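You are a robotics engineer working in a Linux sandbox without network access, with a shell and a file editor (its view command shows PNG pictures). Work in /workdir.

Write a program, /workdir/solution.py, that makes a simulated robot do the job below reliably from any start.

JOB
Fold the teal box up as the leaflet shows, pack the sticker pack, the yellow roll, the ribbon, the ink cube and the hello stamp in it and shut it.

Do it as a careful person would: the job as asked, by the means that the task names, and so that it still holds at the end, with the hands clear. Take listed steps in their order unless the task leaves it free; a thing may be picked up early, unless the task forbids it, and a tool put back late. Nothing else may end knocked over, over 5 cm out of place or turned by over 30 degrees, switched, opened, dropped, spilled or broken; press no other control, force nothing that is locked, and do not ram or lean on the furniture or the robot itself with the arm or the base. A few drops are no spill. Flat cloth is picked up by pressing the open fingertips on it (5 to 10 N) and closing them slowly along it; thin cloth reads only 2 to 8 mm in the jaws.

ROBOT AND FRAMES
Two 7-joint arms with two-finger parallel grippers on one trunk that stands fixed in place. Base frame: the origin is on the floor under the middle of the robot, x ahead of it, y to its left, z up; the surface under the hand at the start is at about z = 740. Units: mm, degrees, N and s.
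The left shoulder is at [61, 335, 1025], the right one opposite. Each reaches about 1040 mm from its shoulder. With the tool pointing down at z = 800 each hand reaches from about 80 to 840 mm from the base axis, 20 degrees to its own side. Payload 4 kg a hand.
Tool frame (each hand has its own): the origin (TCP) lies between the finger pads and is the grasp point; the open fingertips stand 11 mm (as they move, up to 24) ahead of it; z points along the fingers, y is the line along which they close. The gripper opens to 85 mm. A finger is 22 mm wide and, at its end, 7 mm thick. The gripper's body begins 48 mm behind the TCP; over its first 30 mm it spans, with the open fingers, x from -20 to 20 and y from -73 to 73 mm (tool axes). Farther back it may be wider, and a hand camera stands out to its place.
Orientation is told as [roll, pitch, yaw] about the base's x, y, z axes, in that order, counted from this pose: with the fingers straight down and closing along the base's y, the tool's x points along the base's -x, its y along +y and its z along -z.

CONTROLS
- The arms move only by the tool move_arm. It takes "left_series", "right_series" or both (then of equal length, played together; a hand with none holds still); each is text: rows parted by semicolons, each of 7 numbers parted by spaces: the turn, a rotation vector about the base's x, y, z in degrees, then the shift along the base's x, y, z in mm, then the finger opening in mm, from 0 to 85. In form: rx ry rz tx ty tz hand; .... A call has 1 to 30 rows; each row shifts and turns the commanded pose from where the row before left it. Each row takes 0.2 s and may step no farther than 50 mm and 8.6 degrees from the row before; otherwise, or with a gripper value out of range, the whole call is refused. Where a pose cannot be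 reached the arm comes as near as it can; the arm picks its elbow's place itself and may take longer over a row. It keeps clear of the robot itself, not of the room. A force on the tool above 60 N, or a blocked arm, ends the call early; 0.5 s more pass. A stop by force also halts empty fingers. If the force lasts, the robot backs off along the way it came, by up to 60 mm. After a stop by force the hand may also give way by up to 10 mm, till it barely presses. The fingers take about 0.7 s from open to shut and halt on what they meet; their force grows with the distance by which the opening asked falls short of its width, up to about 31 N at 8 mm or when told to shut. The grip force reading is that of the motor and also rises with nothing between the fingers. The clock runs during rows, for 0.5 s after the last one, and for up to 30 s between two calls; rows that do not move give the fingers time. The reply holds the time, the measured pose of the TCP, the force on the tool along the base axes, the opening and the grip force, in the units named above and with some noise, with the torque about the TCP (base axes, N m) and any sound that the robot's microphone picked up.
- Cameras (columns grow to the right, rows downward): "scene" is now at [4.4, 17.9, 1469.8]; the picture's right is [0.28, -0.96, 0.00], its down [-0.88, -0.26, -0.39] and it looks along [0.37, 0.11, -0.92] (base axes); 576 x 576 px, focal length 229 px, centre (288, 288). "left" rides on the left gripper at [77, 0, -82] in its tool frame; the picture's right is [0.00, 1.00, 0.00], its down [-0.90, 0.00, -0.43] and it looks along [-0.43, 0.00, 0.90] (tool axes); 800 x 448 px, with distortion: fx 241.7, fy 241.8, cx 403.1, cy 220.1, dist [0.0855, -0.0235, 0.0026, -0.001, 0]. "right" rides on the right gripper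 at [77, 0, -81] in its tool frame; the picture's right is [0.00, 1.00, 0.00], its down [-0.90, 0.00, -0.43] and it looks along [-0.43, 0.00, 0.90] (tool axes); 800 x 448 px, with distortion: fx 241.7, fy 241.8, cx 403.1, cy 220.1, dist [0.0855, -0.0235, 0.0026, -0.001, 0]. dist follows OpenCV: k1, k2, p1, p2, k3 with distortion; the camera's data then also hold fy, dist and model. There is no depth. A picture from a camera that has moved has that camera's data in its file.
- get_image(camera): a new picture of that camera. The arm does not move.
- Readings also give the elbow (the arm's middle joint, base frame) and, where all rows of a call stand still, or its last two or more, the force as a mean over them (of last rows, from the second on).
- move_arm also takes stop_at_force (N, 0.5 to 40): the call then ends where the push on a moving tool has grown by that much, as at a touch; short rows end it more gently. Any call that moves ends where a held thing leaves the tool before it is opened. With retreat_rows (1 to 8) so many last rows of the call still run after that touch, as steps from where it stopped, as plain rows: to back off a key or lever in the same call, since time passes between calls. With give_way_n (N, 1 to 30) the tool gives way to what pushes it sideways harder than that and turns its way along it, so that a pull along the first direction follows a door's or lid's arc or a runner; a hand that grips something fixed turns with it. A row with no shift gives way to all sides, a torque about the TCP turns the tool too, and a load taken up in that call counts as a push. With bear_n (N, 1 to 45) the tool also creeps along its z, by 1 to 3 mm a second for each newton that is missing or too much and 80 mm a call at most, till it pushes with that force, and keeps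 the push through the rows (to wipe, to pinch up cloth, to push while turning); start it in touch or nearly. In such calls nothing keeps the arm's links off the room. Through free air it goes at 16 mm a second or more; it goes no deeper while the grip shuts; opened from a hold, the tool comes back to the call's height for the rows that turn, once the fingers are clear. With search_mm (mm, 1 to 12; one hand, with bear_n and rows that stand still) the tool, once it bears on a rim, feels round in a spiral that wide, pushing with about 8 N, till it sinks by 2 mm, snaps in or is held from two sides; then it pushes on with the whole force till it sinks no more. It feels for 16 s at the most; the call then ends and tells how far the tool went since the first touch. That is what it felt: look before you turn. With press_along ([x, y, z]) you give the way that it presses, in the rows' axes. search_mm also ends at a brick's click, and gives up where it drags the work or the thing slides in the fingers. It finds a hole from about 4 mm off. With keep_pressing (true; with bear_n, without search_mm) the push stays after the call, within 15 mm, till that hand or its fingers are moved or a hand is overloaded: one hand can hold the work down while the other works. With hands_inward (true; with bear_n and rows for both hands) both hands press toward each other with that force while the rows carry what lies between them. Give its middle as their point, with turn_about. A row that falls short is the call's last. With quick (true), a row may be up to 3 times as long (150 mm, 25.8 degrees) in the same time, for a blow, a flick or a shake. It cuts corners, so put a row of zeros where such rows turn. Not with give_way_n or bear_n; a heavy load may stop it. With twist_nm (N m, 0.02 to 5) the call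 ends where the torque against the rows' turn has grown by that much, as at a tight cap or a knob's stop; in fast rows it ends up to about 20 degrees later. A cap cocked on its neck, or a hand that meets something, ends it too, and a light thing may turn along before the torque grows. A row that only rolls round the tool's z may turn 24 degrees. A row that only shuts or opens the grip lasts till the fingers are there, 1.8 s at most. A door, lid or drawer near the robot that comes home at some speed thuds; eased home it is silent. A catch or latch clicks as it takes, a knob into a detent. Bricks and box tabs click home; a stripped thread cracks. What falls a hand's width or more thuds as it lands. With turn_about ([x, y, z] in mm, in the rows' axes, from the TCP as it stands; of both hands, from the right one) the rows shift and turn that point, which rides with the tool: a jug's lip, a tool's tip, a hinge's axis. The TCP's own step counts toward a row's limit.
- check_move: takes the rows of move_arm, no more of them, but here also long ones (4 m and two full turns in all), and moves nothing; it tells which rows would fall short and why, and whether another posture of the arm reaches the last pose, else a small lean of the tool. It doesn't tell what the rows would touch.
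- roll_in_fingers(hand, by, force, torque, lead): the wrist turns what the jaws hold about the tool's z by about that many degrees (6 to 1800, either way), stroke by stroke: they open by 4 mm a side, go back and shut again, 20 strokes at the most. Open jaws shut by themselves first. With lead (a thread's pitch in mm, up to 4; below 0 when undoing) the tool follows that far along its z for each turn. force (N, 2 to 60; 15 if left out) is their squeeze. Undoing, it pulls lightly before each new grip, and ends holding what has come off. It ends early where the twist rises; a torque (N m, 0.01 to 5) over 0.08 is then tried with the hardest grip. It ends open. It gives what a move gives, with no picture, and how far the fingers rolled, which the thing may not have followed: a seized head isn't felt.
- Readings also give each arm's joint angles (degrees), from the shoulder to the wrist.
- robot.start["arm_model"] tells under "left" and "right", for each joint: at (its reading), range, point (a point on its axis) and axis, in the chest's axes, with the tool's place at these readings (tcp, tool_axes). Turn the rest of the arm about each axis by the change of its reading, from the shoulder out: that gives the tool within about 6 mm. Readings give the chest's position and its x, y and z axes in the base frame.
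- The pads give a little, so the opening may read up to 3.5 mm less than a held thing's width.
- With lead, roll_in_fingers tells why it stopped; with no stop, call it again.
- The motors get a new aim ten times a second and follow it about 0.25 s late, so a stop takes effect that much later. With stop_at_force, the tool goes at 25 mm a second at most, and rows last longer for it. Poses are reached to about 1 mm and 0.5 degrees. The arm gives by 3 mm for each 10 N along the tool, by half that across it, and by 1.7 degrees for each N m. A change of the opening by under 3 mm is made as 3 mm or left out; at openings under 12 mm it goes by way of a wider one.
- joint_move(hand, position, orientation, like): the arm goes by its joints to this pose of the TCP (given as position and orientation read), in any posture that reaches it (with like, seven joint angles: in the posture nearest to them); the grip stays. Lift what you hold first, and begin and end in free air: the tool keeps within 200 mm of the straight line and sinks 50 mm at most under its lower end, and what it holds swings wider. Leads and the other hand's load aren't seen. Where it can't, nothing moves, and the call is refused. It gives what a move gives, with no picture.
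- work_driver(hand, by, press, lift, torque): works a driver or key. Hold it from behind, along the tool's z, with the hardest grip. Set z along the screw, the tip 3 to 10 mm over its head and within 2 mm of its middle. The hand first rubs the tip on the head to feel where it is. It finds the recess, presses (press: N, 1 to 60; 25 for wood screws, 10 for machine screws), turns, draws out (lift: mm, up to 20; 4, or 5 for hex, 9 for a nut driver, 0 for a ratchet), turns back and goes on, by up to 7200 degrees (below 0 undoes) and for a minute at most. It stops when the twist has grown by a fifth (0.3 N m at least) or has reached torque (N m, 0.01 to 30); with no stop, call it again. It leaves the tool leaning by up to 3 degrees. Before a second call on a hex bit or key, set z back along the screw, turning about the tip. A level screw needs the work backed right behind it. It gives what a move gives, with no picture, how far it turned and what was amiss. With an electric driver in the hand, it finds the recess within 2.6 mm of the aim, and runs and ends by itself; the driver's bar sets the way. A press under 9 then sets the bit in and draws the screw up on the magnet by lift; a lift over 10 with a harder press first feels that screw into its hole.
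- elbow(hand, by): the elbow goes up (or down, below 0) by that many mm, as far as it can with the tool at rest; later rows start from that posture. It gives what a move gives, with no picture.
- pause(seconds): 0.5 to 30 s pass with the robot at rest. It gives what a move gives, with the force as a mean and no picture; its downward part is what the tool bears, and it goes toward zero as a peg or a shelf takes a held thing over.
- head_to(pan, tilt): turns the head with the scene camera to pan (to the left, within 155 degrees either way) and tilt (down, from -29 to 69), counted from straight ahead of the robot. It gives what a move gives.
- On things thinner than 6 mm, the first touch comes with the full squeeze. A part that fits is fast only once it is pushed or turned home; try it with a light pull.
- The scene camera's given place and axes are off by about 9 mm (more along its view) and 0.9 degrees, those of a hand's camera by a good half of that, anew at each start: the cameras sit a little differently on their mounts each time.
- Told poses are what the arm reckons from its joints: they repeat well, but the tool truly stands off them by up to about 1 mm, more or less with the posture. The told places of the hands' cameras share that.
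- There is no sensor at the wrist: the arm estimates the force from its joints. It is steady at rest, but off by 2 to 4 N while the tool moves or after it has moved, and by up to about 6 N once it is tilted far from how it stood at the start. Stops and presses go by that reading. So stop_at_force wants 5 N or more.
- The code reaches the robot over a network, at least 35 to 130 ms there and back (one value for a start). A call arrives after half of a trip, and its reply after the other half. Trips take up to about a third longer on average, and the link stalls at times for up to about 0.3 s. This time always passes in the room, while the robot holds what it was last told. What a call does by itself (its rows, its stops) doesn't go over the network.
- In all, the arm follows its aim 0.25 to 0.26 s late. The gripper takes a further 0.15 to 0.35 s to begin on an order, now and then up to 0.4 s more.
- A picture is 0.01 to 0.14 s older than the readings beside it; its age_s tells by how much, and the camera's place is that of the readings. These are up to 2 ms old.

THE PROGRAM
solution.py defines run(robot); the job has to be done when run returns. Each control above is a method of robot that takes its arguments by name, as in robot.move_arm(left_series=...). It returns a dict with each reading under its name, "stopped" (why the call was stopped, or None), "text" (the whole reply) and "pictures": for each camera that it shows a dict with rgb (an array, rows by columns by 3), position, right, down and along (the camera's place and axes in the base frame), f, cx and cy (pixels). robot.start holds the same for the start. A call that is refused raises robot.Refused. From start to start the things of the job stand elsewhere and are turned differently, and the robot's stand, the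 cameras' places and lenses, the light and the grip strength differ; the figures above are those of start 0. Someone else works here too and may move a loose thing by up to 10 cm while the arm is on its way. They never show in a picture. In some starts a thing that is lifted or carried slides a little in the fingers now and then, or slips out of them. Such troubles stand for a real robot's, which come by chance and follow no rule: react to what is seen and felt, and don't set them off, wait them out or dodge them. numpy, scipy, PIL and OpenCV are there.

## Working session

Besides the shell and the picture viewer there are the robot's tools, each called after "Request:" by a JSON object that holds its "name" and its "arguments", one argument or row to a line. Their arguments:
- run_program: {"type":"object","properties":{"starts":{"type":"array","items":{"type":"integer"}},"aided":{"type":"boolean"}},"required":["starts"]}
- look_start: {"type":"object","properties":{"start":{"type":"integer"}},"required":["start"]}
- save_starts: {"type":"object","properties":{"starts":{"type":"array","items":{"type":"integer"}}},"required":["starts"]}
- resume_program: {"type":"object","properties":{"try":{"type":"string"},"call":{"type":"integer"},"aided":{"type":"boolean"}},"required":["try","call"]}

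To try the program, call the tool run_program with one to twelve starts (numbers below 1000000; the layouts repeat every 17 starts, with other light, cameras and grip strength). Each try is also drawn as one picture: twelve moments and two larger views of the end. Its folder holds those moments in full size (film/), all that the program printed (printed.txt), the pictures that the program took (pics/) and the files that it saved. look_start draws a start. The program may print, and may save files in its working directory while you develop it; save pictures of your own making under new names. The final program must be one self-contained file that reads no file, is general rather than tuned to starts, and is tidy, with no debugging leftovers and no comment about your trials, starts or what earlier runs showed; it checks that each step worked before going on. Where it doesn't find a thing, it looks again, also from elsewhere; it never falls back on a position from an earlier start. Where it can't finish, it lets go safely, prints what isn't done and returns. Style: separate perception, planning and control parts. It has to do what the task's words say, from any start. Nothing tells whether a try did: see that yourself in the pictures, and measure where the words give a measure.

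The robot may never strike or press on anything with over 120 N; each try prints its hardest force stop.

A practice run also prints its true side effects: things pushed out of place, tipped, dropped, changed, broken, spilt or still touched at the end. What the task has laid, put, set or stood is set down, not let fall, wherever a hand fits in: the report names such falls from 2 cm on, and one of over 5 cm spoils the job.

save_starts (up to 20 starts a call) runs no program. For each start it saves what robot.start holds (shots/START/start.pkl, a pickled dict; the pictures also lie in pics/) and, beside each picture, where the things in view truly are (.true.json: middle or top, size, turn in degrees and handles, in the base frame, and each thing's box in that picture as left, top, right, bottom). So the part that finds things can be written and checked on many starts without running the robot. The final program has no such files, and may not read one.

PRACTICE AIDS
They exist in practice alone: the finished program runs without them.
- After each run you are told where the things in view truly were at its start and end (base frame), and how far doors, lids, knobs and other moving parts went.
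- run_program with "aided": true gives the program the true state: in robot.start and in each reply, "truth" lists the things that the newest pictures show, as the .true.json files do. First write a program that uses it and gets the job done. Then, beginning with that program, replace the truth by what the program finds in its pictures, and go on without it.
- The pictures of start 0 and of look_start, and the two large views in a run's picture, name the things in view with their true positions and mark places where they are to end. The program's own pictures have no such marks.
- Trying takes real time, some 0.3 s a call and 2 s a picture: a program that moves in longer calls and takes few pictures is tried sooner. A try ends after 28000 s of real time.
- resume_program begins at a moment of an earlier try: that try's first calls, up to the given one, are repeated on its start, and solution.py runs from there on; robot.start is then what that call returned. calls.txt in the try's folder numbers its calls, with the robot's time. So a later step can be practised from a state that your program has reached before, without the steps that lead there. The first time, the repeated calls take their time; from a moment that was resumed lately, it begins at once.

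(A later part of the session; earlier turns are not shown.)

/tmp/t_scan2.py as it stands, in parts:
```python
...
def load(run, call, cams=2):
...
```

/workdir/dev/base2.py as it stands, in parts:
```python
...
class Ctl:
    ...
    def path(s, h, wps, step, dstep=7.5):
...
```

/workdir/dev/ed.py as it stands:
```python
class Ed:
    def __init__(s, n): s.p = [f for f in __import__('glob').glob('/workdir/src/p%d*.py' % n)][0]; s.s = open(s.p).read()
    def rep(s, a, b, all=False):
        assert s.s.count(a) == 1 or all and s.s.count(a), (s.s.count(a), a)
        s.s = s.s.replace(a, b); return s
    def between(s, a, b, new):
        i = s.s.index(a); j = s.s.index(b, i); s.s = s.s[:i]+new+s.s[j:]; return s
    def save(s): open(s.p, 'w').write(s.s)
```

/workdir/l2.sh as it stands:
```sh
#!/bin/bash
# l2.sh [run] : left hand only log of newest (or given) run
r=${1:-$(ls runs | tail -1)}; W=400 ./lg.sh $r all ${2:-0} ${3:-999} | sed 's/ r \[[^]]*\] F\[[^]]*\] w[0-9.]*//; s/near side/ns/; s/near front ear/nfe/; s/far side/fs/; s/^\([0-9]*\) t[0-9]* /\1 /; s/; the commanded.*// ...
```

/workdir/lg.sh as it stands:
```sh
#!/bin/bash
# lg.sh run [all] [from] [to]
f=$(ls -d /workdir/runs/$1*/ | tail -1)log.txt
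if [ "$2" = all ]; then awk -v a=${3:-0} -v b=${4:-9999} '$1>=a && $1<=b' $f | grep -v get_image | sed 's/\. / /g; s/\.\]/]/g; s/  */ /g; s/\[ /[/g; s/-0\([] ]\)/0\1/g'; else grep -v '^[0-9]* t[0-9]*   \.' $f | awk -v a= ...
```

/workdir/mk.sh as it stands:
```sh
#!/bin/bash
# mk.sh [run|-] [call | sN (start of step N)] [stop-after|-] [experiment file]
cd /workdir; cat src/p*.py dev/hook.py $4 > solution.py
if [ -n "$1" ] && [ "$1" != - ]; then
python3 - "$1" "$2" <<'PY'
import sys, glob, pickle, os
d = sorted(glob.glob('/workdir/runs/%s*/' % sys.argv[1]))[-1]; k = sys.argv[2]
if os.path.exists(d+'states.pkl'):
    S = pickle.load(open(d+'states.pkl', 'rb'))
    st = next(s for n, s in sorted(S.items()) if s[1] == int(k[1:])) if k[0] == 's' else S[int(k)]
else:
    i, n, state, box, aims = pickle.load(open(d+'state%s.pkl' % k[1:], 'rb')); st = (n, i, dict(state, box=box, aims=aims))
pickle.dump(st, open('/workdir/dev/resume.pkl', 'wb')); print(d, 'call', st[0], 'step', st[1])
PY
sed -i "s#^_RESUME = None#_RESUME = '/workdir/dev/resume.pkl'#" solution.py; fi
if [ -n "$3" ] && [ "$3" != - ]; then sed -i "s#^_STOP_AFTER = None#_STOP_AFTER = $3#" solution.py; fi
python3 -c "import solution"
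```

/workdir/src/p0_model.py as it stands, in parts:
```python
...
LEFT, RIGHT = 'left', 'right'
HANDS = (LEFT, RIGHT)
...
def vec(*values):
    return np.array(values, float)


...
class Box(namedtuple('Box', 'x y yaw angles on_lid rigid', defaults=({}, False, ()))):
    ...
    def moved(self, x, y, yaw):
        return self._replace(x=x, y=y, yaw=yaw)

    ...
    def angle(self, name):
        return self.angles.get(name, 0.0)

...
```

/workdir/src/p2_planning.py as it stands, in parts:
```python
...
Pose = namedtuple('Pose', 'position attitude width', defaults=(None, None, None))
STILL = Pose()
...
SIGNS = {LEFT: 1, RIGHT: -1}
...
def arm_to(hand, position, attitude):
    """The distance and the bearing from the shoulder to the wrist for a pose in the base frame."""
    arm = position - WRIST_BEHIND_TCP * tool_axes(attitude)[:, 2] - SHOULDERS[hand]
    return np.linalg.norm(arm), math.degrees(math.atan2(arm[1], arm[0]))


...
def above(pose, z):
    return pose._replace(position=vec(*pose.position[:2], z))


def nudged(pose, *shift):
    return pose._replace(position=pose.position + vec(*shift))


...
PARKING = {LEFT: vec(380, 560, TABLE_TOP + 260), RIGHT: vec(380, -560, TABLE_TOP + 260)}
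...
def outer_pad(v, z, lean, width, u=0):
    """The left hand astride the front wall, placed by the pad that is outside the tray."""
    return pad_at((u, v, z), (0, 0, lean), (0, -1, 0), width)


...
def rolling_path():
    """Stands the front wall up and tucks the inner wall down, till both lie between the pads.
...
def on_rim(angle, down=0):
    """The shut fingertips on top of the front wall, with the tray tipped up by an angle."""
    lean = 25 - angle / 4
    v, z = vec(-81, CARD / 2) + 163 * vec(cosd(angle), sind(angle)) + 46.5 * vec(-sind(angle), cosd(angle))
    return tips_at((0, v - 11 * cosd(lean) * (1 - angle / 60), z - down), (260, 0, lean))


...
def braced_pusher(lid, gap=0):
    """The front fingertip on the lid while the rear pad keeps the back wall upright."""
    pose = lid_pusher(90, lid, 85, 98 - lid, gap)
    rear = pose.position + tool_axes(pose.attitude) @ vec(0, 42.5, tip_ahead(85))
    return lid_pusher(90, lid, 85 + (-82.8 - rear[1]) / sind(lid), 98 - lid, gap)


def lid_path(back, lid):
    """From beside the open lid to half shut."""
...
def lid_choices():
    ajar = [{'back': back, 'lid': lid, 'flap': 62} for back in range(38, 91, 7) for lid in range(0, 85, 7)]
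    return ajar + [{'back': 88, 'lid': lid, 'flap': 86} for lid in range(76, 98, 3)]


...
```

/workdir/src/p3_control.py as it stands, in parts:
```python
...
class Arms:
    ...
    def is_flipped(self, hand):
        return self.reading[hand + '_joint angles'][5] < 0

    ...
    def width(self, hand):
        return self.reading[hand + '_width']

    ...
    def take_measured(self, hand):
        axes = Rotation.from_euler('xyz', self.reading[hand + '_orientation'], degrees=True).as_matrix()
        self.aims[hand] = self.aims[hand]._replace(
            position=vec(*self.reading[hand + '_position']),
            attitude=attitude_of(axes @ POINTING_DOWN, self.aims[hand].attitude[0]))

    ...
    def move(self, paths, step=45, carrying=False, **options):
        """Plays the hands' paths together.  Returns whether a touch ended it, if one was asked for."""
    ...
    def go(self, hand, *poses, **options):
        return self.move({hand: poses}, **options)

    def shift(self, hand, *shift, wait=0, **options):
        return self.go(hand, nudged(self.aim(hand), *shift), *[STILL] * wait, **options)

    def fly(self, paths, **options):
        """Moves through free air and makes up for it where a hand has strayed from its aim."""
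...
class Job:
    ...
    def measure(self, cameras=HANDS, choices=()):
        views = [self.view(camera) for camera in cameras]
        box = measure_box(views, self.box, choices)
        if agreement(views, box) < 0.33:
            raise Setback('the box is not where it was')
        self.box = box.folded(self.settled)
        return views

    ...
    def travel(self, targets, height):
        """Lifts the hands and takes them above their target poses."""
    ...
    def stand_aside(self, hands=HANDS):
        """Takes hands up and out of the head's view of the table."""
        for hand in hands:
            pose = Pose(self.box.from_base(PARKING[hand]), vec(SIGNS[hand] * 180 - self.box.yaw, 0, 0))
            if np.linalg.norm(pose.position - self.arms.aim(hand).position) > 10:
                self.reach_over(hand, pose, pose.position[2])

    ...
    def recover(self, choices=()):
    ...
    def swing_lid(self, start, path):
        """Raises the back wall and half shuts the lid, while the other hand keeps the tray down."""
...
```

```bash
cd /workdir && C=190 ./l2.sh 073 128 200 | grep -v 'press \|hold_down'
```

```text
128 act 1723 l [0 122 51] F[2 2 0] w7.6 j86,29 ns=66.8 nfe=88.7 front=29.0 rim=13.2 inner=55.6 stopped in row 3 (left hand): the held thing left the tool
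129 act 1723 l [0 115 124] F[-1 0 0] w40.3 j84,29 ns=66.8 nfe=88.7 front=37.6 rim=9.1 inner=40.2 
131 M 0.80 0.67 all 0.79 [419.5 -239.8 -0.3] err [-0.5 1.2 0.7] fs 69/66 ns 67/67 ffe 88/88 fbe 90/89 nfe 87/89 nbe 89/88 front 36/38 rim 10/9 inner 42/40
132 fly 1405 l [-42 169 125] F[1 -1 0] w40.3 j16,29 ns=66.8 nfe=88.6 front=37.6 rim=9.1 inner=40.2 
133 act 1736 l [-42 169 63] F[0 0 1] w40.3 j-7,29 ns=66.8 nfe=88.6 front=37.6 rim=9.1 inner=40.2 
134 act 1738 l [-41 65 64] F[0 1 10] w38.4 j68,29 ns=75.7 nfe=108.6 front=94.2 rim=14.6 inner=64.5 
135 act 1740 l [-41 69 55] F[2 2 10] w35.0 j67,29 ns=75.5 nfe=106.5 front=94.0 rim=15.3 inner=60.3 
136 act 1740 l [-41 72 55] F[-1 4 16] w32.3 j67,29 ns=75.8 nfe=102.4 front=91.9 rim=11.7 inner=69.2 
137 act 1740 l [-41 72 54] F[-1 5 22] w32.7 j67,29 ns=76.2 nfe=102.8 front=92.0 rim=11.8 inner=70.5 
138 act 1740 l [-41 73 47] F[-1 2 21] w35.3 j65,29 ns=78.8 nfe=99.1 front=88.8 rim=13.8 inner=80.8 
139 act 1740 l [-41 74 46] F[-2 0 19] w35.3 j64,29 ns=79.1 nfe=97.4 front=87.6 rim=13.3 inner=83.2 
140 rock_tabs_home 1759 l [-41 76 46] F[0 -1 11] w35.3 j64,29 ns=79.4 nfe=94.8 front=85.6 rim=13.3 inner=85.3 
141 rock_tabs_home 1761 l [-41 78 43] F[2 1 7] w35.3 j64,29 ns=83.4 nfe=104.1 front=84.4 rim=13.2 inner=92.1 
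141 !! locking the front wall: the doubled wall is not between the fingers
142 release 1597 l [-41 78 45] F[1 2 4] w68.0 j63,29 ns=83.4 nfe=91.2 front=90.6 rim=15.4 inner=75.0 
143 release 1599 l [-42 79 150] F[0 -1 0] w63.8 j76,29 ns=83.4 nfe=88.7 front=46.6 rim=9.2 inner=51.0 
144 release 1599 l [-42 79 150] F[0 0 1] w63.8 j76,48 ns=83.4 nfe=88.7 front=46.5 rim=9.2 inner=51.0 
145 fly 1405 l [0 152 201] F[1 -1 0] w0.0 j70,55 ns=83.4 nfe=88.7 front=46.5 rim=9.2 inner=51.0 
147 M 0.93 0.88 all 0.92 [420 -240.5 -0.4] err [0 -0.5 0.6] fs 84/83 ns 84/83 ffe 86/88 fbe 90/89 nfe 86/89 nbe 89/88 front 41/46 rim 50/9 inner 13/51
148 fly 1405 l [-41 172 126] F[1 0 -1] w39.9 j13,45 ns=83.4 nfe=88.7 front=46.5 rim=9.2 inner=51.0 
149 fly 1410 l [-42 170 125] F[1 1 1] w39.9 j12,45 ns=83.4 nfe=88.7 front=46.5 rim=9.2 inner=51.0 
151 M 0.75 0.89 all 0.84 [420.3 -239.5 -0.4] err [0.3 0.5 0.6] fs 84/83 ns 84/83 ffe 89/88 fbe 90/89 nfe 89/89 nbe 89/88 front 42/46 rim 50/9 inner 13/51
156 M 0.71 all 0.71 [420.9 -239.5 -0.5] err [0.9 0.5 0.5] fs 88/83 ns 84/83 ffe 89/88 fbe 89/89 nfe 89/89 nbe 88/88 front 42/46 rim 50/9 inner 13/51
157 act 1736 l [-43 170 64] F[0 0 -1] w39.9 j-3,29 ns=83.4 nfe=88.7 front=46.5 rim=9.2 inner=51.0 
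158 act 1738 l [-41 64 58] F[0 4 4] w35.3 j64,29 ns=83.3 nfe=91.8 front=90.7 rim=18.8 inner=100.2 
159 act 1740 l [-42 67 53] F[1 0 6] w31.9 j64,29 ns=83.5 nfe=89.5 front=89.3 rim=19.0 inner=111.6 
160 act 1740 l [-42 69 52] F[-1 2 12] w27.4 j63,29 ns=84.4 nfe=89.5 front=89.5 rim=21.9 inner=116.3 
161 act 1740 l [-42 71 48] F[0 2 14] w22.8 j62,29 ns=85.6 nfe=89.6 front=89.6 rim=30.4 inner=118.6 
162 act 1740 l [-42 74 36] F[1 2 6] w17.5 j61,29 ns=87.1 nfe=89.9 front=90.4 rim=43.4 inner=122.1 
163 act 1740 l [-41 77 34] F[2 -4 3] w10.6 j60,29 ns=87.5 nfe=90.0 front=90.6 rim=55.2 inner=121.6 
164 rock_tabs_home 1759 l [-42 78 34] F[3 -6 -4] w9.1 j60,29 ns=87.6 nfe=89.9 front=90.6 rim=57.9 inner=121.3 
165 rock_tabs_home 1765 l [-42 77 36] F[3 -3 -3] w9.1 j60,29 ns=87.8 nfe=90.0 front=90.6 rim=59.5 inner=119.9 
166 rock_tabs_home 1766 l [-42 76 38] F[3 -2 1] w16.3 j60,29 ns=87.8 nfe=89.6 front=89.9 rim=53.1 inner=117.5 
167 press_tabs_home 1774 l [-42 77 37] F[0 -1 1] w9.1 j60,29 ns=87.9 nfe=89.9 front=90.6 rim=57.8 inner=121.4 
168 let_go 1525 l [-40 78 37] F[1 1 1] w9.1 j60,31 ns=87.9 nfe=89.9 front=90.6 rim=58.5 inner=120.8 
169 travel 1544 l [-41 78 37] F[1 0 1] w9.1 j60,41 ns=87.9 nfe=89.9 front=90.6 rim=58.7 inner=120.6 
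170 fly 1405 l [-41 78 37] F[1 0 2] w9.1 j60,75 ns=87.9 nfe=89.9 front=90.6 rim=58.9 inner=120.5 
171 press_tabs_home 1776 l [-41 78 37] F[1 0 2] w9.1 j60,72 ns=87.9 nfe=89.9 front=90.6 rim=58.9 inner=120.4 
172 press_tabs_home 1778 l [-41 78 37] F[1 0 1] w9.1 j60,71 ns=87.9 nfe=89.9 front=90.6 rim=59.4 inner=120.0 
173 press_tabs_home 1780 l [-41 78 37] F[2 0 1] w9.1 j60,71 ns=87.9 nfe=89.9 front=90.6 rim=59.7 inner=119.7 
174 press_tabs_home 1781 l [-42 78 37] F[0 1 0] w14.1 j60,71 ns=88.2 nfe=89.6 front=89.4 rim=70.2 inner=104.4 
175 press_tabs_home 1784 l [-41 78 36] F[2 2 1] w9.1 j60,71 ns=88.4 nfe=89.6 front=90.0 rim=71.5 inner=108.7 
176 press_tabs_home 1780 l [-41 78 36] F[3 2 1] w9.1 j60,71 ns=88.4 nfe=89.6 front=90.0 rim=71.6 inner=108.6 
177 press_tabs_home 1781 l [-41 77 36] F[2 1 0] w13.3 j60,71 ns=88.7 nfe=89.6 front=89.4 rim=81.2 inner=97.8 heard: click, click 
178 press_tabs_home 1785 l [-41 77 36] F[2 1 0] w13.3 j60,73 ns=88.7 nfe=89.6 front=89.4 rim=81.2 inner=97.8 
179 travel 1544 l [-41 77 36] F[2 1 0] w13.3 j60,75 ns=88.7 nfe=89.6 front=89.4 rim=81.2 inner=97.8 
180 fly 1405 l [-41 77 36] F[1 1 0] w13.3 j60,41 ns=88.7 nfe=89.6 front=89.4 rim=81.2 inner=97.8 
181 act 1746 l [-41 79 109] F[0 0 0] w45.2 j68,41 ns=88.7 nfe=89.6 front=89.4 rim=81.2 inner=97.8 
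182 act 1747 l [-41 139 129] F[1 0 0] w45.2 j65,41 ns=88.7 nfe=89.6 front=89.4 rim=81.2 inner=97.8 
184 M 0.68 0.79 all 0.77 [422.2 -238.9 0 ] err [0.2 1.1 0 ] fs 89/89 ns 88/89 ffe 90/90 fbe 90/89 nfe 90/90 nbe 89/88 front 92/89 rim 81/81 inner 98/98
184 !! done t=428
```

```bash
cd /workdir && cat > dev/x_j.py <<'E'

_WATCH = ('front', 'rim', 'inner', 'near side', 'near front ear')
def experiment(job, arms):
    start, over, down = rolling_path()
    box = job.box
    job.stand_aside([RIGHT])
    for x, y, yaw in ((420, -240, 0), (450, -295, 0), (380, -260, 0), (425, -240, 8), (425, -240, -8), (425, -200, 0), (460, -249, 28)):
        job.box = box.moved(x, y, yaw)
        print('box', x, y, yaw)
        arms.fly({LEFT: [above(outer_pad(150, 100, 12, 60), 150), STILL]})
        for p in [start] + over[:6]:
            arms.go(LEFT, nudged(p, 0, 0, 65), step=12)
            print('   ', np.round(arms.reading['left_joint angles']).astype(int), np.round(arms.reading['left_elbow']).astype(int))
    return False
E
./mk.sh 068_start52 123 3 dev/x_j.py
```

```text
/workdir/runs/068_start52/ call 123 step 3
```

Request:
{"name": "resume_program", "arguments": {
  "try": "068_start52",
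  "call": 123,
  "aided": false
}}

```text
start 52: the program ran to its end; ended at 360 s after 57 calls; force stops 0; side effects: none; picture: runs/074_start52/film.png
truly, at the start (base frame, mm): teal box middle [402.0, -199.0, 741.0], turned 170.0 degrees; sticker pack middle [590.0, 133.0, 748.0], turned -83.0 degrees; teal box inside top [401.0, -201.0, 743.0], turned 170.0 degrees; yellow roll middle [290.0, 123.0, 751.0], turned -173.0 degrees; ribbon middle [481.0, 64.0, 749.0], turned 157.0 degrees; ink cube middle [654.0, 103.0, 749.0], turned 2.0 degrees; hello stamp middle [401.0, 202.0, 750.0], turned -180.0 degrees; black thumb nut middle [500.0, 400.0, 867.0], turned -90.0 degrees; white drive gear middle [500.0, 400.0, 853.0], turned -90.0 degrees; orange collar middle [500.0, 400.0, 841.0], turned -90.0 degrees; ball bearing middle [500.0, 400.0, 829.0], turned -90.0 degrees; brass sleeve middle [500.0, 400.0, 815.0], turned -90.0 degrees; green guide wheel middle [500.0, 400.0, 801.0], turned -90.0 degrees; new roller middle [450.0, 280.0, 754.0], turned -90.0 degrees; worn roller middle [500.0, 400.0, 782.0], turned -90.0 degrees; teal box leaflet middle [696.0, -181.0, 873.0], turned -92.0 degrees
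truly, at the end (base frame, mm): teal box middle [427.0, -278.0, 742.0], turned -178.0 degrees; sticker pack middle [590.0, 133.0, 748.0], turned -83.0 degrees; teal box inside top [427.0, -280.0, 743.0], turned -178.0 degrees; yellow roll middle [290.0, 123.0, 751.0], turned -173.0 degrees; ribbon middle [481.0, 64.0, 749.0], turned 157.0 degrees; ink cube middle [654.0, 103.0, 749.0], turned 2.0 degrees; hello stamp middle [401.0, 202.0, 750.0], turned -180.0 degrees; teal box inner wall middle [424.0, -158.0, 804.0], turned to 10.4 degrees (shut 90.0, open 0.0); teal box right front ear middle [356.0, -201.0, 773.0], turned to 88.4 degrees (shut 90.0, open 0.0); teal box wall top middle [424.0, -167.0, 780.0], turned to 9.1 degrees (shut 90.0, open 0.0); teal box front wall middle [424.0, -182.0, 759.0], turned to 51.7 degrees (shut 90.0, open 0.0); teal box right side middle [332.0, -280.0, 762.0], turned to 66.9 degrees (shut 90.0, open 0.0); teal box left front ear middle [494.0, -197.0, 774.0], turned to 88.1 degrees (shut 90.0, open 0.0); teal box right back ear middle [357.0, -359.0, 772.0], turned to 87.9 degrees (shut 90.0, open 0.0); teal box left side middle [523.0, -275.0, 762.0], turned to 66.4 degrees (shut 90.0, open 0.0); teal box left back ear middle [501.0, -355.0, 772.0], turned to 89.0 degrees (shut 90.0, open 0.0)
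truly, parts that move: teal box back wall turns from 90 (shut) to 0 (open) degrees: 0.3 at the start, 0 to 0.3 on the way, 0 at the end; teal box right back ear turns from 90 (shut) to 0 (open) degrees: 88 at the start, 87.9 to 88 on the way, 87.9 at the end; teal box left back ear turns from 90 (shut) to 0 (open) degrees: 89.1 at the start, 89 to 89.1 on the way, 89 at the end; teal box inner wall turns from 90 (shut) to 0 (open) degrees: 10.3 at the start, 10.3 to 10.5 on the way, 10.4 at the end; teal box wall top turns from 90 (shut) to 0 (open) degrees: 9.1 at the start, 9.1 to 9.3 on the way, 9.1 at the end; teal box right side turns from 90 (shut) to 0 (open) degrees: 66.8 at the start, 66.8 to 66.9 on the way, 66.9 at the end; teal box left side turns from 90 (shut) to 0 (open) degrees: 66.3 at the start, 66.3 to 66.4 on the way, 66.4 at the end; teal box right front ear turns from 90 (shut) to 0 (open) degrees: 88.7 at the start, 88.4 to 88.7 on the way, 88.4 at the end
 336 1285]
    [  3  51 -51 115  70  -1  78] [ 382  321 1296]
    [  9  48 -39 117  67 -17  80] [ 365  289 1311]
    [ 11  48 -36 116  63 -22  84] [ 368  276 1306]
    [  4  57 -64 107  72  20  75] [ 409  311 1260]
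    [ 18  56 -65  89  54  50  87] [ 394  233 1262]
box 450 -295 0
    [ -2  58 -66 107  63  21  89] [ 415  352 1251]
    [  5  60 -63 102  64  21  86] [ 419  309 1243]
    [  5  59 -59 104  68  11  83] [ 419  307 1244]
    [  7  57 -52 105  70  -2  80] [ 409  292 1257]
    [ 11  56 -46 105  68 -10  81] [ 403  273 1262]
    [ 11  60 -63  95  61  24  87] [ 418  269 1238]
    [ 24  61 -62  75  52  55  94] [ 395  187 1235]
box 380 -260 0
    [  2  44 -53 121  73   3  70] [ 346  325 1333]
    [ 12  44 -46 117  72   1  67] [ 344  275 1331]
    [ 22  40 -29 119  65 -17  72] [ 313  235 1347]
    [ 24  42 -25 120  58 -27  80] [ 318  223 1339]
    [ 25  44 -23 120  55 -31  83] [ 323  212 1331]
    [ 13  50 -56 110  78  12  61] [ 373  265 1298]
    [ 23  54 -61  91  52  46  83] [ 371  205 1280]
box 425 -240 8
    [ 14  34 -32 124  68 -10  65] [ 289  280 1374]
    [ 21  38 -30 118  64  -9  66] [ 299  244 1360]
    [ 27  38 -20 120  56 -21  74] [ 292  220 1358]
    [ 28  40 -16 122  50 -31  80] [ 299  208 1349]
    [ 31  41 -14 122  48 -36  82] [ 300  193 1342]
    [ 20  42 -38 111  70   0  59] [ 323  239 1340]
    [ 24  50 -52  90  46  42  83] [ 353  209 1302]
box 425 -240 -8
    [-12  60 -70 108  46  26 118] [ 412  414 1240]
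    [ -5  60 -66 105  46  23 114] [ 419  368 1241]
    [ -6  63 -67 107  48  17 115] [ 430  379 1219]
    [ -8  67 -68 108  49  13 117] [ 441  390 1194]
    [ -7  69 -68 107  50  10 117] [ 447  386 1181]
    [  2  59 -65 100  46  24 111] [ 419  324 1245]
    [ 18  54 -58  86  42  48 107] [ 385  234 1274]
box 425 -200 0
    [-14  50 -62 120  46  12 108] [ 365  414 1302]
    [ -4  49 -57 117  46   9 104] [ 374  363 1303]
    [ -5  52 -55 118  48   0 105] [ 384  367 1291]
    [ -6  54 -54 120  49  -6 106] [ 395  372 1276]
    [ -4  55 -53 119  50 -11 107] [ 402  362 1268]
    [  2  49 -55 111  45  10 101] [ 376  324 1303]
    [ 17  48 -53  95  40  40  99] [ 357  250 1312]
box 460 -249 28
    [ 70  29  19 127  41 -20  52] [ 138  137 1390]
    [ 67  34  15 120  42 -17  49] [ 156  117 1375]
    [ 73  37  23 122  34 -28  56] [ 141   90 1361]
    [ 75  40  26 124  27 -39  60] [ 138   70 1346]
    [ 76  42  28 124  25 -43  60] [ 135   56 1335]
    [ 61  36   7 110  51  -9  42] [ 183  118 1367]
    [ 38  45 -34  85  37  39  67] [ 296  152 1324]
```

```bash
cd /workdir && cat > /tmp/e1.py <<'E'
import sys; sys.path.insert(0,'/workdir/dev')
from ed import Ed
e = Ed(3)
e.rep("""        return self.reading[hand + '_joint angles'][5] < 0
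""", """        return self.reading[hand + '_joint angles'][5] < -50
""")
e.save()
E
python3 /tmp/e1.py; python3 - <<'E'
import pickle
for n in range(200,240):
    s=pickle.load(open('/workdir/shots/%d/start.pkl'%n,'rb'))
    o=[round(x) for h in ('left','right') for x in s[h+'_orientation']]
    if any(o): print(n,o)
print(s['left_position'], s['left_joint angles'])
E
./mk.sh 068_start52 270 - dev/x_w.py
```

```text
[487.4, 240.3, 1071.5] [-20.9, 24.6, -50.9, 79.8, 19.0, 84.3, 150.8]
/workdir/runs/068_start52/ call 270 step 5
```

Request:
{"name": "resume_program", "arguments": {
  "try": "068_start52",
  "call": 270,
  "aided": true
}}

```text
start 52: the program ran to its end; ended at 640 s after 9 calls; force stops 0; side effects: none; picture: runs/075_start52/film.png
truly, at the start (base frame, mm): teal box middle [402.0, -199.0, 741.0], turned 170.0 degrees; sticker pack middle [590.0, 133.0, 748.0], turned -83.0 degrees; teal box inside top [401.0, -201.0, 743.0], turned 170.0 degrees; yellow roll middle [290.0, 123.0, 751.0], turned -173.0 degrees; ribbon middle [481.0, 64.0, 749.0], turned 157.0 degrees; ink cube middle [654.0, 103.0, 749.0], turned 2.0 degrees; hello stamp middle [401.0, 202.0, 750.0], turned -180.0 degrees; black thumb nut middle [500.0, 400.0, 867.0], turned -90.0 degrees; white drive gear middle [500.0, 400.0, 853.0], turned -90.0 degrees; orange collar middle [500.0, 400.0, 841.0], turned -90.0 degrees; ball bearing middle [500.0, 400.0, 829.0], turned -90.0 degrees; brass sleeve middle [500.0, 400.0, 815.0], turned -90.0 degrees; green guide wheel middle [500.0, 400.0, 801.0], turned -90.0 degrees; new roller middle [450.0, 280.0, 754.0], turned -90.0 degrees; worn roller middle [500.0, 400.0, 782.0], turned -90.0 degrees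; teal box leaflet middle [696.0, -181.0, 873.0], turned -92.0 degrees
truly, at the end (base frame, mm): teal box middle [418.0, -264.0, 794.0], turned -180.0 degrees; sticker pack middle [590.0, 133.0, 748.0], turned -83.0 degrees; teal box inside top [418.0, -266.0, 794.0], turned -180.0 degrees; yellow roll middle [290.0, 123.0, 751.0], turned -173.0 degrees; ribbon middle [481.0, 64.0, 749.0], turned 157.0 degrees; ink cube middle [654.0, 103.0, 749.0], turned 2.0 degrees; hello stamp middle [401.0, 202.0, 750.0], turned -180.0 degrees; teal box wall top middle [418.0, -233.0, 879.0], turned to 73.1 degrees (shut 90.0, open 0.0); teal box inner wall middle [418.0, -222.0, 860.0], turned to 105.6 degrees (shut 90.0, open 0.0); teal box front wall middle [418.0, -216.0, 863.0], turned to 89.7 degrees (shut 90.0, open 0.0); teal box right side middle [331.0, -279.0, 811.0], turned to 88.3 degrees (shut 90.0, open 0.0); teal box right front ear middle [359.0, -219.0, 861.0], turned to 89.8 degrees (shut 90.0, open 0.0); teal box right lid wing middle [319.0, -452.0, 742.0], turned to 0.1 degrees (shut 90.0, open 0.0); teal box left front ear middle [476.0, -218.0, 862.0], turned to 89.6 degrees (shut 90.0, open 0.0); teal box left side middle [505.0, -278.0, 811.0], turned to 88.4 degrees (shut 90.0, open 0.0); teal box right back ear middle [356.0, -340.0, 761.0], turned to 87.2 degrees (shut 90.0, open 0.0)
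truly, parts that move: teal box back wall turns from 90 (shut) to 0 (open) degrees: 0.3 at the start, -1.5 to 91.4 on the way, 39.7 at the end; teal box right back ear turns from 90 (shut) to 0 (open) degrees: 88 at the start, 77.3 to 110.8 on the way, 87.2 at the end; teal box left back ear turns from 90 (shut) to 0 (open) degrees: 89.1 at the start, 88.3 to 110.7 on the way, 88.3 at the end; teal box inner wall turns from 90 (shut) to 0 (open) degrees: 10.3 at the start, 7.6 to 109.9 on the way, 105.6 at the end; teal box wall top turns from 90 (shut) to 0 (open) degrees: 9.1 at the start, 9.1 to 98.3 on the way, 73.1 at the end; teal box right side turns from 90 (shut) to 0 (open) degrees: 66.8 at the start, 44.3 to 90.5 on the way, 88.3 at the end; teal box left side turns from 90 (shut) to 0 (open) degrees: 66.3 at the start, 44.3 to 89.6 on the way, 88.4 at the end; teal box right front ear turns from 90 (shut) to 0 (open) degrees: 88.7 at the start, 88.7 to 153.9 on the way, 89.8 at the end
folding the near wing: a pose was out of reach
drawing back: a pose was out of reach
drawing back: a pose was out of reach
drawing back: a pose was out of reach
drawing back: a pose was out of reach
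Stopped at the wings and the flap the hands cannot draw back
```

```bash
cd /workdir && W=520 ./lg.sh 075 all 270 300 | sed 's/front=.*inner=[0-9.]*//; s/near side=.*ear=[0-9.]*//; s/right_joint angles[^]]*\]//; s/, approached as far as the arm can//' | cut -c1-400
```

```text
270 t0 ===== 5 the wings and the flap
271 t630 fly 1405 l [0 39 187] F[1 0 -1] w0.0 r [-99 -217 130] F[1 -1 0] w59.7 j-66,41   
272 t634 fly 1405 l [-6 -99 155] F[0 1 0] w0.0 r [-99 -217 105] F[1 -1 0] w59.7 j-70,35   left_joint angles: [86.4, 67.5, 76.4, 63.6, 93.0, -70.7, -175.6] left hand out of reach: row 14 (row 14: joint 7 at its end (1 is at the shoulder); short by 7.0 mm and 2.0 degrees) 
273 t635 fly 1405 l [-5 -99 155] F[0 0 -1] w0.0 r [-99 -217 105] F[1 -1 0] w59.7 j-72,35   left_joint angles: [86.7, 68.6, 78.6, 63.7, 91.0, -72.1, -175.4] left hand out of reach: row 1 (row 1: joint 7 at its end (1 is at the shoulder); short by 24.0 mm and 7.0 degrees) 
274 t636 fly 1405 l [-7 -100 154] F[0 -1 1] w0.0 r [-99 -217 105] F[1 -1 0] w59.7 j-70,35   left_joint angles: [86.6, 67.4, 76.0, 64.2, 92.6, -70.1, -175.3] left hand out of reach: row 1 (row 1: joint 7 at its end (1 is at the shoulder); short by 29.0 mm and 8.0 degrees) 
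274 t636 !! folding the near wing: a pose was out of reach
275 t637 release 1599 l [-6 -100 154] F[0 0 1] w0.0 r [-99 -217 151] F[1 0 -2] w59.7 j-70,45   
276 t638 recover 1584 l [-8 -100 159] F[0 -1 0] w0.0 r [-99 -217 150] F[1 1 -2] w59.7 j-70,45   left_joint angles: [86.7, 67.0, 76.2, 64.0, 93.0, -70.4, -175.7] left hand out of reach: row 1 (row 1: joint 7 at its end (1 is at the shoulder); short by 30.0 mm and 0.0 degrees) 
276 t638 !! drawing back: a pose was out of reach
277 t638 recover 1584 l [-7 -100 163] F[1 0 -1] w0.0 r [-99 -217 150] F[1 1 -2] w59.7 j-70,45   left_joint angles: [86.4, 66.8, 76.2, 63.4, 93.3, -70.9, -175.6] left hand out of reach: row 1 (row 1: joint 7 at its end (1 is at the shoulder); short by 29.0 mm and 0.0 degrees) 
277 t638 !! drawing back: a pose was out of reach
278 t639 recover 1584 l [-9 -100 168] F[1 0 0] w0.0 r [-99 -217 150] F[1 1 -2] w59.7 j-71,45   left_joint angles: [86.6, 66.3, 76.3, 63.3, 93.6, -71.1, -175.9] left hand out of reach: row 1 (row 1: joint 7 at its end (1 is at the shoulder); short by 28.0 mm and 0.0 degrees) 
278 t639 !! drawing back: a pose was out of reach
279 t640 recover 1584 l [-9 -100 172] F[0 1 -1] w0.0 r [-99 -217 150] F[1 1 -2] w59.7 j-71,45   left_joint angles: [86.6, 65.9, 76.3, 63.7, 93.4, -71.1, -175.5] left hand out of reach: row 1 (row 1: joint 7 at its end (1 is at the shoulder); short by 27.0 mm and 0.0 degrees) 
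279 t640 !! drawing back: a pose was out of reach
279 t640 !! Stopped at the wings and the flap the hands cannot draw back
```

```bash
cd /workdir && cat > /tmp/e1.py <<'E'
import sys; sys.path.insert(0,'/workdir/dev')
from ed import Ed
e = Ed(3)
e.between("    def is_flipped(self, hand):", "    def width(self, hand):", '''    def joints(self, hand):
        return self.reading[hand + '_joint angles']

    def take_over(self, hand, position):
        """Brings an arm into its usual posture there, if need be, and reads how far its wrist is wound."""
        joints = self.joints(hand)
        if min(joints[1], joints[5]) < 0 or max(abs(joints[0]), abs(joints[4])) > 100:
            try:
                self.reading = self.robot.joint_move(hand=hand, position=list(position), orientation=[0, 0, 0],
                                                     like=[0, 25, 0, 90, 0, 75, -150 * SIGNS[hand]])
            except self.robot.Refused as refusal:
                print(f'the {hand} arm keeps its posture: {refusal}')
        position = vec(*self.reading[hand + '_position'])
        yaw = arm_to(hand, position, (0, 0, 0))[1] + SIGNS[hand] * (170 - self.joints(hand)[6])
        self.aims[hand] = Pose(position, vec(yaw, 0, 0), min(85.0, self.width(hand)))
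        self.take_measured(hand)

    def keep_posture(self, hand):
        """If the wrist has flipped over, rolls it off its end, lifts the hand and brings the arm round."""
        if self.joints(hand)[5] < -50:
            aim = self.aim(hand)
            unwound = aim.attitude + vec(30 * SIGNS[hand] * np.sign(self.joints(hand)[6]), 0, 0)
            self.go(hand, Pose(attitude=unwound), above(Pose(aim.position), 260))
            self.take_over(hand, PARKING[hand])

''')
e.rep('''                for hand in filter(self.arms.is_flipped, HANDS):
                    self.arms.go(hand, above(self.arms.aim(hand), 260))
                    self.arms.take_over(hand, PARKING[hand])
''', '')
e.rep("            self.arms.take_over(hand)\n", "            self.arms.take_over(hand, self.robot.start[hand + '_position'])\n")
e.rep('''        self.arms.move({hand: [pose] for hand, pose in lifts.items()})
''', '''        self.arms.move({hand: [pose] for hand, pose in lifts.items()})
        for hand in targets:
            self.arms.keep_posture(hand)
''')
e.save()
E
python3 /tmp/e1.py; ./mk.sh 068_start52 270 11 dev/x_w.py
```

```text
/workdir/runs/068_start52/ call 270 step 5
```

Request:
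{"name": "resume_program", "arguments": {
  "try": "068_start52",
  "call": 270,
  "aided": true
}}

```text
start 52: the program ran to its end; ended at 996 s after 164 calls; force stops 0; side effects: none; picture: runs/076_start52/film.png
truly, at the start (base frame, mm): teal box middle [402.0, -199.0, 741.0], turned 170.0 degrees; sticker pack middle [590.0, 133.0, 748.0], turned -83.0 degrees; teal box inside top [401.0, -201.0, 743.0], turned 170.0 degrees; yellow roll middle [290.0, 123.0, 751.0], turned -173.0 degrees; ribbon middle [481.0, 64.0, 749.0], turned 157.0 degrees; ink cube middle [654.0, 103.0, 749.0], turned 2.0 degrees; hello stamp middle [401.0, 202.0, 750.0], turned -180.0 degrees; black thumb nut middle [500.0, 400.0, 867.0], turned -90.0 degrees; white drive gear middle [500.0, 400.0, 853.0], turned -90.0 degrees; orange collar middle [500.0, 400.0, 841.0], turned -90.0 degrees; ball bearing middle [500.0, 400.0, 829.0], turned -90.0 degrees; brass sleeve middle [500.0, 400.0, 815.0], turned -90.0 degrees; green guide wheel middle [500.0, 400.0, 801.0], turned -90.0 degrees; new roller middle [450.0, 280.0, 754.0], turned -90.0 degrees; worn roller middle [500.0, 400.0, 782.0], turned -90.0 degrees; teal box leaflet middle [696.0, -181.0, 873.0], turned -92.0 degrees
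truly, at the end (base frame, mm): teal box middle [411.0, -239.0, 741.0], turned -175.0 degrees; sticker pack middle [440.0, -213.0, 751.0], turned 5.0 degrees; teal box inside top [411.0, -240.0, 743.0], turned -175.0 degrees; yellow roll middle [398.0, -281.0, 754.0], turned -166.0 degrees; ribbon middle [365.0, -244.0, 752.0], turned 164.0 degrees; ink cube middle [362.0, -199.0, 752.0], turned 5.0 degrees; hello stamp middle [459.0, -274.0, 753.0], turned 95.0 degrees; teal box right side middle [324.0, -246.0, 764.0], turned to 88.4 degrees (shut 90.0, open 0.0); teal box wall top middle [404.0, -160.0, 788.0], turned to 73.5 degrees (shut 90.0, open 0.0); teal box right back ear middle [356.0, -323.0, 765.0], turned to 87.1 degrees (shut 90.0, open 0.0); teal box right front ear middle [346.0, -166.0, 765.0], turned to 89.9 degrees (shut 90.0, open 0.0); teal box lid flap middle [431.0, -472.0, 885.0], turned to 51.6 degrees (shut 90.0, open 0.0); teal box inner wall middle [404.0, -164.0, 766.0], turned to 105.3 degrees (shut 90.0, open 0.0); teal box front wall middle [404.0, -157.0, 764.0], turned to 89.7 degrees (shut 90.0, open 0.0); teal box back wall middle [419.0, -337.0, 756.0], turned to 39.5 degrees (shut 90.0, open 0.0); teal box right lid wing middle [347.0, -412.0, 834.0], turned to 100.3 degrees (shut 90.0, open 0.0)
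truly, parts that move: teal box wall top turns from 90 (shut) to 0 (open) degrees: 73.1 at the start, 73.1 to 73.5 on the way, 73.5 at the end; teal box front wall turns from 90 (shut) to 0 (open) degrees: 89.7 at the start, 89.7 to 89.7 on the way, 89.7 at the end; teal box inner wall turns from 90 (shut) to 0 (open) degrees: 105.6 at the start, 105.3 to 105.6 on the way, 105.3 at the end; teal box left front ear turns from 90 (shut) to 0 (open) degrees: 89.6 at the start, 89.6 to 89.7 on the way, 89.7 at the end; teal box right lid wing turns from 90 (shut) to 0 (open) degrees: 0.1 at the start, 0 to 172 on the way, 100.3 at the end; teal box right side turns from 90 (shut) to 0 (open) degrees: 88.3 at the start, 88.3 to 88.4 on the way, 88.4 at the end; teal box left side turns from 90 (shut) to 0 (open) degrees: 88.4 at the start, 88.4 to 88.4 on the way, 88.4 at the end; teal box lid turns from 90 (shut) to 0 (open) degrees: -0 at the start, -0.1 to 0.1 on the way, -0.1 at the end
done t=996
```

```bash
cd /workdir && grep -n 'heard' runs/068_start52/log.txt | sed 's/ l \[.*front=/ front=/' | cut -c1-200; for d in runs/06[4-8]*/; do echo -n "$(basename $d) "; grep ' M ' $d/log.txt | tail -1 | grep -o 'front [0-9/]* rim [0-9/]* inner [0-9/]*' | tr '\n' ' '; grep -o 'heard: [a-z, ]*' $d/log.txt | tr '\n' ';'; echo; done | cut -c1-200
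```

```text
264:236 t554   . rock_tabs_home 1731 front=89.5 rim=79.2 inner=101.2 heard: click, click  
064_start17 front 90/89 rim 81/81 inner 98/98 heard: click, click  ;
064_start27 front 90/89 rim 81/80 inner 98/99 heard: click, click stopped in row ;
064_start29 front 90/89 rim 81/81 inner 98/98 heard: click, click  ;
064_start30 front 90/89 rim 81/86 inner 98/93 heard: click, click  ;
064_start32 front 90/89 rim 81/81 inner 98/98 heard: click, click  ;
064_start33 front 90/89 rim 81/81 inner 98/98 heard: click, click  ;
065_start34 front 88/90 rim 81/80 inner 98/99 heard: click, click  ;
065_start35 front 92/14 rim 81/42 inner 98/10 
065_start41 front 88/90 rim 81/79 inner 98/100 heard: click, click  ;
065_start42 front 89/89 rim 81/85 inner 98/94 heard: click, click  ;
065_start43 front 89/90 rim 81/80 inner 98/99 heard: click, click  ;
065_start44 front 86/89 rim 81/81 inner 98/98 heard: click, click  ;
066_start35 front 90/89 rim 81/81 inner 98/98 heard: click, click  ;
066_start41 front 90/90 rim 81/79 inner 98/100 heard: click, click  ;
066_start45 front 90/89 rim 81/80 inner 98/99 heard: click, click  ;
066_start46 front 9/7 rim 37/46 inner 13/13 
066_start47 front 90/89 rim 81/81 inner 98/98 heard: click, click  ;
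066_start48 front 9/7 rim 37/49 inner 13/9 
067_start46 front 86/89 rim 79/80 inner 98/99 heard: click, click  ;
068_start48 front 90/89 rim 81/80 inner 98/99 heard: click, click  ;
068_start49 front 90/89 rim 81/80 inner 98/99 heard: click, click  ;
068_start50 front 90/89 rim 81/81 inner 98/98 heard: click, click  ;
068_start51 front 90/89 rim 81/81 inner 98/98 heard: click, click  ;
068_start52 front 90/90 rim 81/73 inner 98/106 heard: click, click  ;
068_start53 front 90/89 rim 81/85 inner 98/94 heard: click, click  ;
068_start55 front 90/89 rim 81/80 inner 98/99 heard: click, click  ;
068_start56 front 90/89 rim 81/80 inner 98/99 heard: click, click  ;
068_start57 front 90/89 rim 81/81 inner 98/98 heard: click, click  time;heard: click, click;
068_start58 front 90/90 rim 81/78 inner 98/100 heard: click, click  ;
068_start59 front 90/89 rim 81/87 inner 98/92 heard: click, click  ;
068_start71 front 90/89 rim 81/82 inner 98/97 heard: click, click  ;
```

```bash
cd /workdir && tail -2 runs/076_start52/calls.txt; cat > dev/x_s.py <<'E'

_WATCH = ('back', 'lid', 'flap')
def experiment(job, arms):
    start, path = lid_path(job.box.angle('back'), job.box.angle('lid'))
    job.travel({LEFT: on_rim(0), RIGHT: start}, 200)
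    job.measure()
    job.swing_lid(start, path)
    arms.shift(LEFT, 0, 70, 60)
    arms.go(RIGHT, *[braced_pusher(a) for a in range(55, 71, 3)], STILL, STILL, step=6)
    arms.shift(RIGHT, 0, -4, 10, step=4)
    arms.shift(RIGHT, 0, -40, 130, wait=5, step=20)
    job.recover(lid_choices())
    job.log.step = 12
    return True
E
./mk.sh 076_start52 434 - dev/x_s.py
```

```text
433 996.2 s move_arm
434 996.2 s get_image
/workdir/runs/076_start52/ call 434 step 11
```

Request:
{"name": "resume_program", "arguments": {
  "try": "076_start52",
  "call": 434,
  "aided": true
}}

```text
start 52: the program crashed; ended at 1068 s after 28 calls; force stops 0; side effects: order flap is still touched; picture: runs/077_start52/film.png
truly, at the start (base frame, mm): teal box middle [402.0, -199.0, 741.0], turned 170.0 degrees; sticker pack middle [590.0, 133.0, 748.0], turned -83.0 degrees; teal box inside top [401.0, -201.0, 743.0], turned 170.0 degrees; yellow roll middle [290.0, 123.0, 751.0], turned -173.0 degrees; ribbon middle [481.0, 64.0, 749.0], turned 157.0 degrees; ink cube middle [654.0, 103.0, 749.0], turned 2.0 degrees; hello stamp middle [401.0, 202.0, 750.0], turned -180.0 degrees; black thumb nut middle [500.0, 400.0, 867.0], turned -90.0 degrees; white drive gear middle [500.0, 400.0, 853.0], turned -90.0 degrees; orange collar middle [500.0, 400.0, 841.0], turned -90.0 degrees; ball bearing middle [500.0, 400.0, 829.0], turned -90.0 degrees; brass sleeve middle [500.0, 400.0, 815.0], turned -90.0 degrees; green guide wheel middle [500.0, 400.0, 801.0], turned -90.0 degrees; new roller middle [450.0, 280.0, 754.0], turned -90.0 degrees; worn roller middle [500.0, 400.0, 782.0], turned -90.0 degrees; teal box leaflet middle [696.0, -181.0, 873.0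], turned -92.0 degrees
truly, at the end (base frame, mm): teal box middle [455.0, -495.0, 741.0], turned -180.0 degrees; sticker pack middle [487.0, -473.0, 751.0], turned -1.0 degrees; teal box inside top [455.0, -496.0, 743.0], turned -180.0 degrees; yellow roll middle [439.0, -536.0, 754.0], turned -172.0 degrees; ribbon middle [410.0, -495.0, 752.0], turned 157.0 degrees; ink cube middle [413.0, -449.0, 752.0], turned -3.0 degrees; hello stamp middle [500.0, -534.0, 753.0], turned 91.0 degrees; teal box lid flap middle [455.0, -679.0, 925.0], turned to 26.7 degrees (shut 90.0, open 0.0); teal box lid middle [455.0, -645.0, 839.0], turned to 24.5 degrees (shut 90.0, open 0.0); teal box right lid wing middle [376.0, -631.0, 849.0], turned to 100.2 degrees (shut 90.0, open 0.0); teal box left lid wing middle [536.0, -631.0, 849.0], turned to 92.1 degrees (shut 90.0, open 0.0); teal box back wall middle [455.0, -594.0, 756.0], turned to 39.1 degrees (shut 90.0, open 0.0); teal box right front ear middle [396.0, -416.0, 765.0], turned to 89.6 degrees (shut 90.0, open 0.0); teal box wall top middle [455.0, -416.0, 788.0], turned to 73.7 degrees (shut 90.0, open 0.0); teal box left back ear middle [517.0, -573.0, 765.0], turned to 89.0 degrees (shut 90.0, open 0.0); teal box right back ear middle [393.0, -574.0, 765.0], turned to 87.8 degrees (shut 90.0, open 0.0)
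truly, parts that move: teal box wall top turns from 90 (shut) to 0 (open) degrees: 73.1 at the start, 73.1 to 73.7 on the way, 73.7 at the end; teal box front wall turns from 90 (shut) to 0 (open) degrees: 89.7 at the start, 89.7 to 90.6 on the way, 89.7 at the end; teal box inner wall turns from 90 (shut) to 0 (open) degrees: 105.6 at the start, 105.1 to 105.6 on the way, 105.1 at the end; teal box left front ear turns from 90 (shut) to 0 (open) degrees: 89.6 at the start, 89.6 to 90.7 on the way, 89.6 at the end; teal box right lid wing turns from 90 (shut) to 0 (open) degrees: 0.1 at the start, 0 to 172 on the way, 100.2 at the end; teal box right side turns from 90 (shut) to 0 (open) degrees: 88.3 at the start, 88.3 to 88.5 on the way, 88.5 at the end; teal box left side turns from 90 (shut) to 0 (open) degrees: 88.4 at the start, 88.4 to 88.5 on the way, 88.5 at the end; teal box lid turns from 90 (shut) to 0 (open) degrees: -0 at the start, -0.1 to 65.6 on the way, 24.5 at the end
drawing back: a pose was out of reach
drawing back: a pose was out of reach
drawing back: a pose was out of reach
drawing back: a pose was out of reach
Traceback (most recent call last):
  File "solution.py", line 2145, in _dev
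    if not experiment(job, job.arms): return
           ~~~~~~~~~~^^^^^^^^^^^^^^^
  File "solution.py", line 2167, in experiment
    job.recover(lid_choices())
    ~~~~~~~~~~~^^^^^^^^^^^^^^^
  File "solution.py", line 1595, in recover
    raise Failure('the hands cannot draw back')
<run_path>.Failure: the hands cannot draw back
```

```bash
cd /workdir && W=330 ./lg.sh 077 all 434 470 | sed 's/right_joint angles[^]]*\]//; s/, approached as far as the arm can//; s/ fs .* back / back /' | cut -c1-260
```

```text
435 t1000 fly 1412 l [1 82 202] F[1 0 -2] w0.0 r [0 -290 200] F[2 0 -1] w85.1 j40,86 back=-99.0 lid=-0.1 flap=51.6 
437 t1000 M 0.89 0.70 all 0.81 [410.8 -239.9 5.2] err [-0.2 -0.9 0.2] back 40/? flap 49/52 fw 94/92 nw 101/100
438 t1003 swing_lid 1984 l [0 82 85] F[0 0 -1] w0.0 r [-1 -289 200] F[2 0 -1] w85.1 j24,86 back=-99.0 lid=-0.1 flap=51.6 
439 t1005 swing_lid 1986 l [1 81 74] F[-1 2 11] w0.0 r [-2 -289 200] F[2 0 -1] w85.1 j22,86 back=-99.0 lid=-0.1 flap=51.6 
440 t1007 swing_lid 1989 l [1 81 74] F[-1 2 11] w0.0 r [-1 -289 70] F[2 0 -1] w85.1 j22,71 back=-99.0 lid=-0.1 flap=51.6 
441 t1014 swing_lid 1990 l [1 81 74] F[-1 2 10] w0.0 r [0 -66 87] F[2 -1 1] w85.1 j22,45 back=90.6 lid=42.5 flap=51.6 
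442 t1015 swing_lid 1990 l [1 81 74] F[-1 2 10] w0.0 r [0 -62 71] F[2 -1 1] w85.1 j22,46 back=90.6 lid=49.2 flap=51.5 
443 t1017 swing_lid 1991 l [1 127 83] F[0 0 -1] w0.0 r [0 -62 71] F[2 -1 1] w85.1 j20,46 back=90.6 lid=49.1 flap=51.5 
444 t1018 experiment 2163 l [1 197 142] F[0 0 -1] w0.0 r [0 -62 71] F[2 0 1] w85.1 j25,46 back=90.6 lid=49.0 flap=51.5 
445 t1020 experiment 2164 l [1 197 142] F[1 0 -1] w0.0 r [0 -51 65] F[2 -1 0] w85.1 j25,35 back=90.5 lid=65.6 flap=51.5 
446 t1021 experiment 2165 l [1 197 142] F[0 0 -1] w0.0 r [0 -56 75] F[3 -1 -2] w85.1 j25,37 back=90.5 lid=57.0 flap=51.5 
447 t1024 experiment 2166 l [1 197 142] F[1 0 -1] w0.0 r [0 -95 205] F[2 0 -1] w85.1 j25,62 back=90.5 lid=30.9 flap=51.5 
448 t1025 release 1605 l [0 197 150] F[0 -1 -1] w0.0 r [0 -95 205] F[2 0 -1] w85.1 j26,62 back=90.5 lid=30.9 flap=51.5 
449 t1028 fly 1412 l [1 150 200] F[0 0 -2] w0.0 r [0 -171 201] F[1 1 -2] w2.7 j79,55 back=40.3 lid=24.2 flap=25.8 
451 t1028 M 0.17 0.14 all 0.16 [413.2 -234.7 5.3] err [-11.8 -5.7 5.3] back 52/40 lid 14/24 flap 62/26 fw 95/92 nw 103/100
452 t1045 fly 1412 l [42 800 260] F[0 0 -1] w0.0 r [0 -171 201] F[1 0 -2] w2.7 j88,55 back=40.5 lid=24.1 flap=25.8 
453 t1047 fly 1412 l [42 800 260] F[0 1 0] w0.0 r [-60 -317 261] F[2 1 -1] w2.7 j88,67 back=42.0 lid=20.1 flap=13.9 
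455 t1057 fly 1412 l [21 216 204] F[0 0 0] w0.0 r [0 -171 201] F[2 1 0] w2.7 j105,67 back=40.6 lid=23.8 flap=25.7 left_joint angles: [63.8, 71.8, -47.9, 3.0, 47.0, 105.8, -65.9] left hand out of reach: row 20 (row 20: joint 4 at its end (1 is at the shoulder);
456 t1058 fly 1412 l [20 214 203] F[1 1 -1] w0.0 r [0 -171 201] F[2 0 0] w2.7 j106,67 back=40.6 lid=23.8 flap=25.7 left_joint angles: [64.5, 72.4, -47.7, 1.1, 47.2, 106.3, -65.2] left hand out of reach: row 1 (row 1: joint 4 at its end (1 is at the shoulder); 
456 t1058 !! drawing back: a pose was out of reach
457 t1060 release 1603 l [20 214 203] F[1 1 -1] w0.0 r [0 -171 201] F[2 1 0] w30.8 j106,67 back=40.6 lid=23.8 flap=30.3 
458 t1061 fly 1412 l [19 213 201] F[0 0 -1] w0.0 r [0 -171 201] F[2 1 0] w2.7 j106,67 back=40.1 lid=24.0 flap=26.2 left_joint angles: [64.6, 72.5, -47.6, 1.2, 47.2, 106.0, -65.3] left hand out of reach: row 1 (row 1: joint 4 at its end (1 is at the shoulder); 
458 t1061 !! drawing back: a pose was out of reach
459 t1063 release 1603 l [19 213 201] F[1 0 -1] w0.0 r [0 -171 201] F[2 1 0] w30.8 j106,67 back=40.1 lid=24.0 flap=30.3 
460 t1064 fly 1412 l [18 211 201] F[1 1 0] w0.0 r [0 -171 201] F[2 1 0] w2.7 j105,67 back=39.7 lid=24.1 flap=26.4 left_joint angles: [64.7, 72.5, -47.6, 1.2, 47.2, 105.7, -65.4] left hand out of reach: row 1 (row 1: joint 4 at its end (1 is at the shoulder); s
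460 t1064 !! drawing back: a pose was out of reach
461 t1066 release 1603 l [18 211 201] F[1 1 0] w0.0 r [0 -171 201] F[2 1 0] w30.8 j105,67 back=39.7 lid=24.1 flap=30.3 
462 t1068 fly 1412 l [17 210 201] F[1 -1 -1] w0.0 r [0 -171 201] F[2 1 0] w2.7 j105,67 back=39.1 lid=24.5 flap=26.7 left_joint angles: [64.8, 72.4, -47.5, 1.5, 47.2, 105.3, -65.7] left hand out of reach: row 1 (row 1: joint 4 at its end (1 is at the shoulder);
462 t1068 !! drawing back: a pose was out of reach
```

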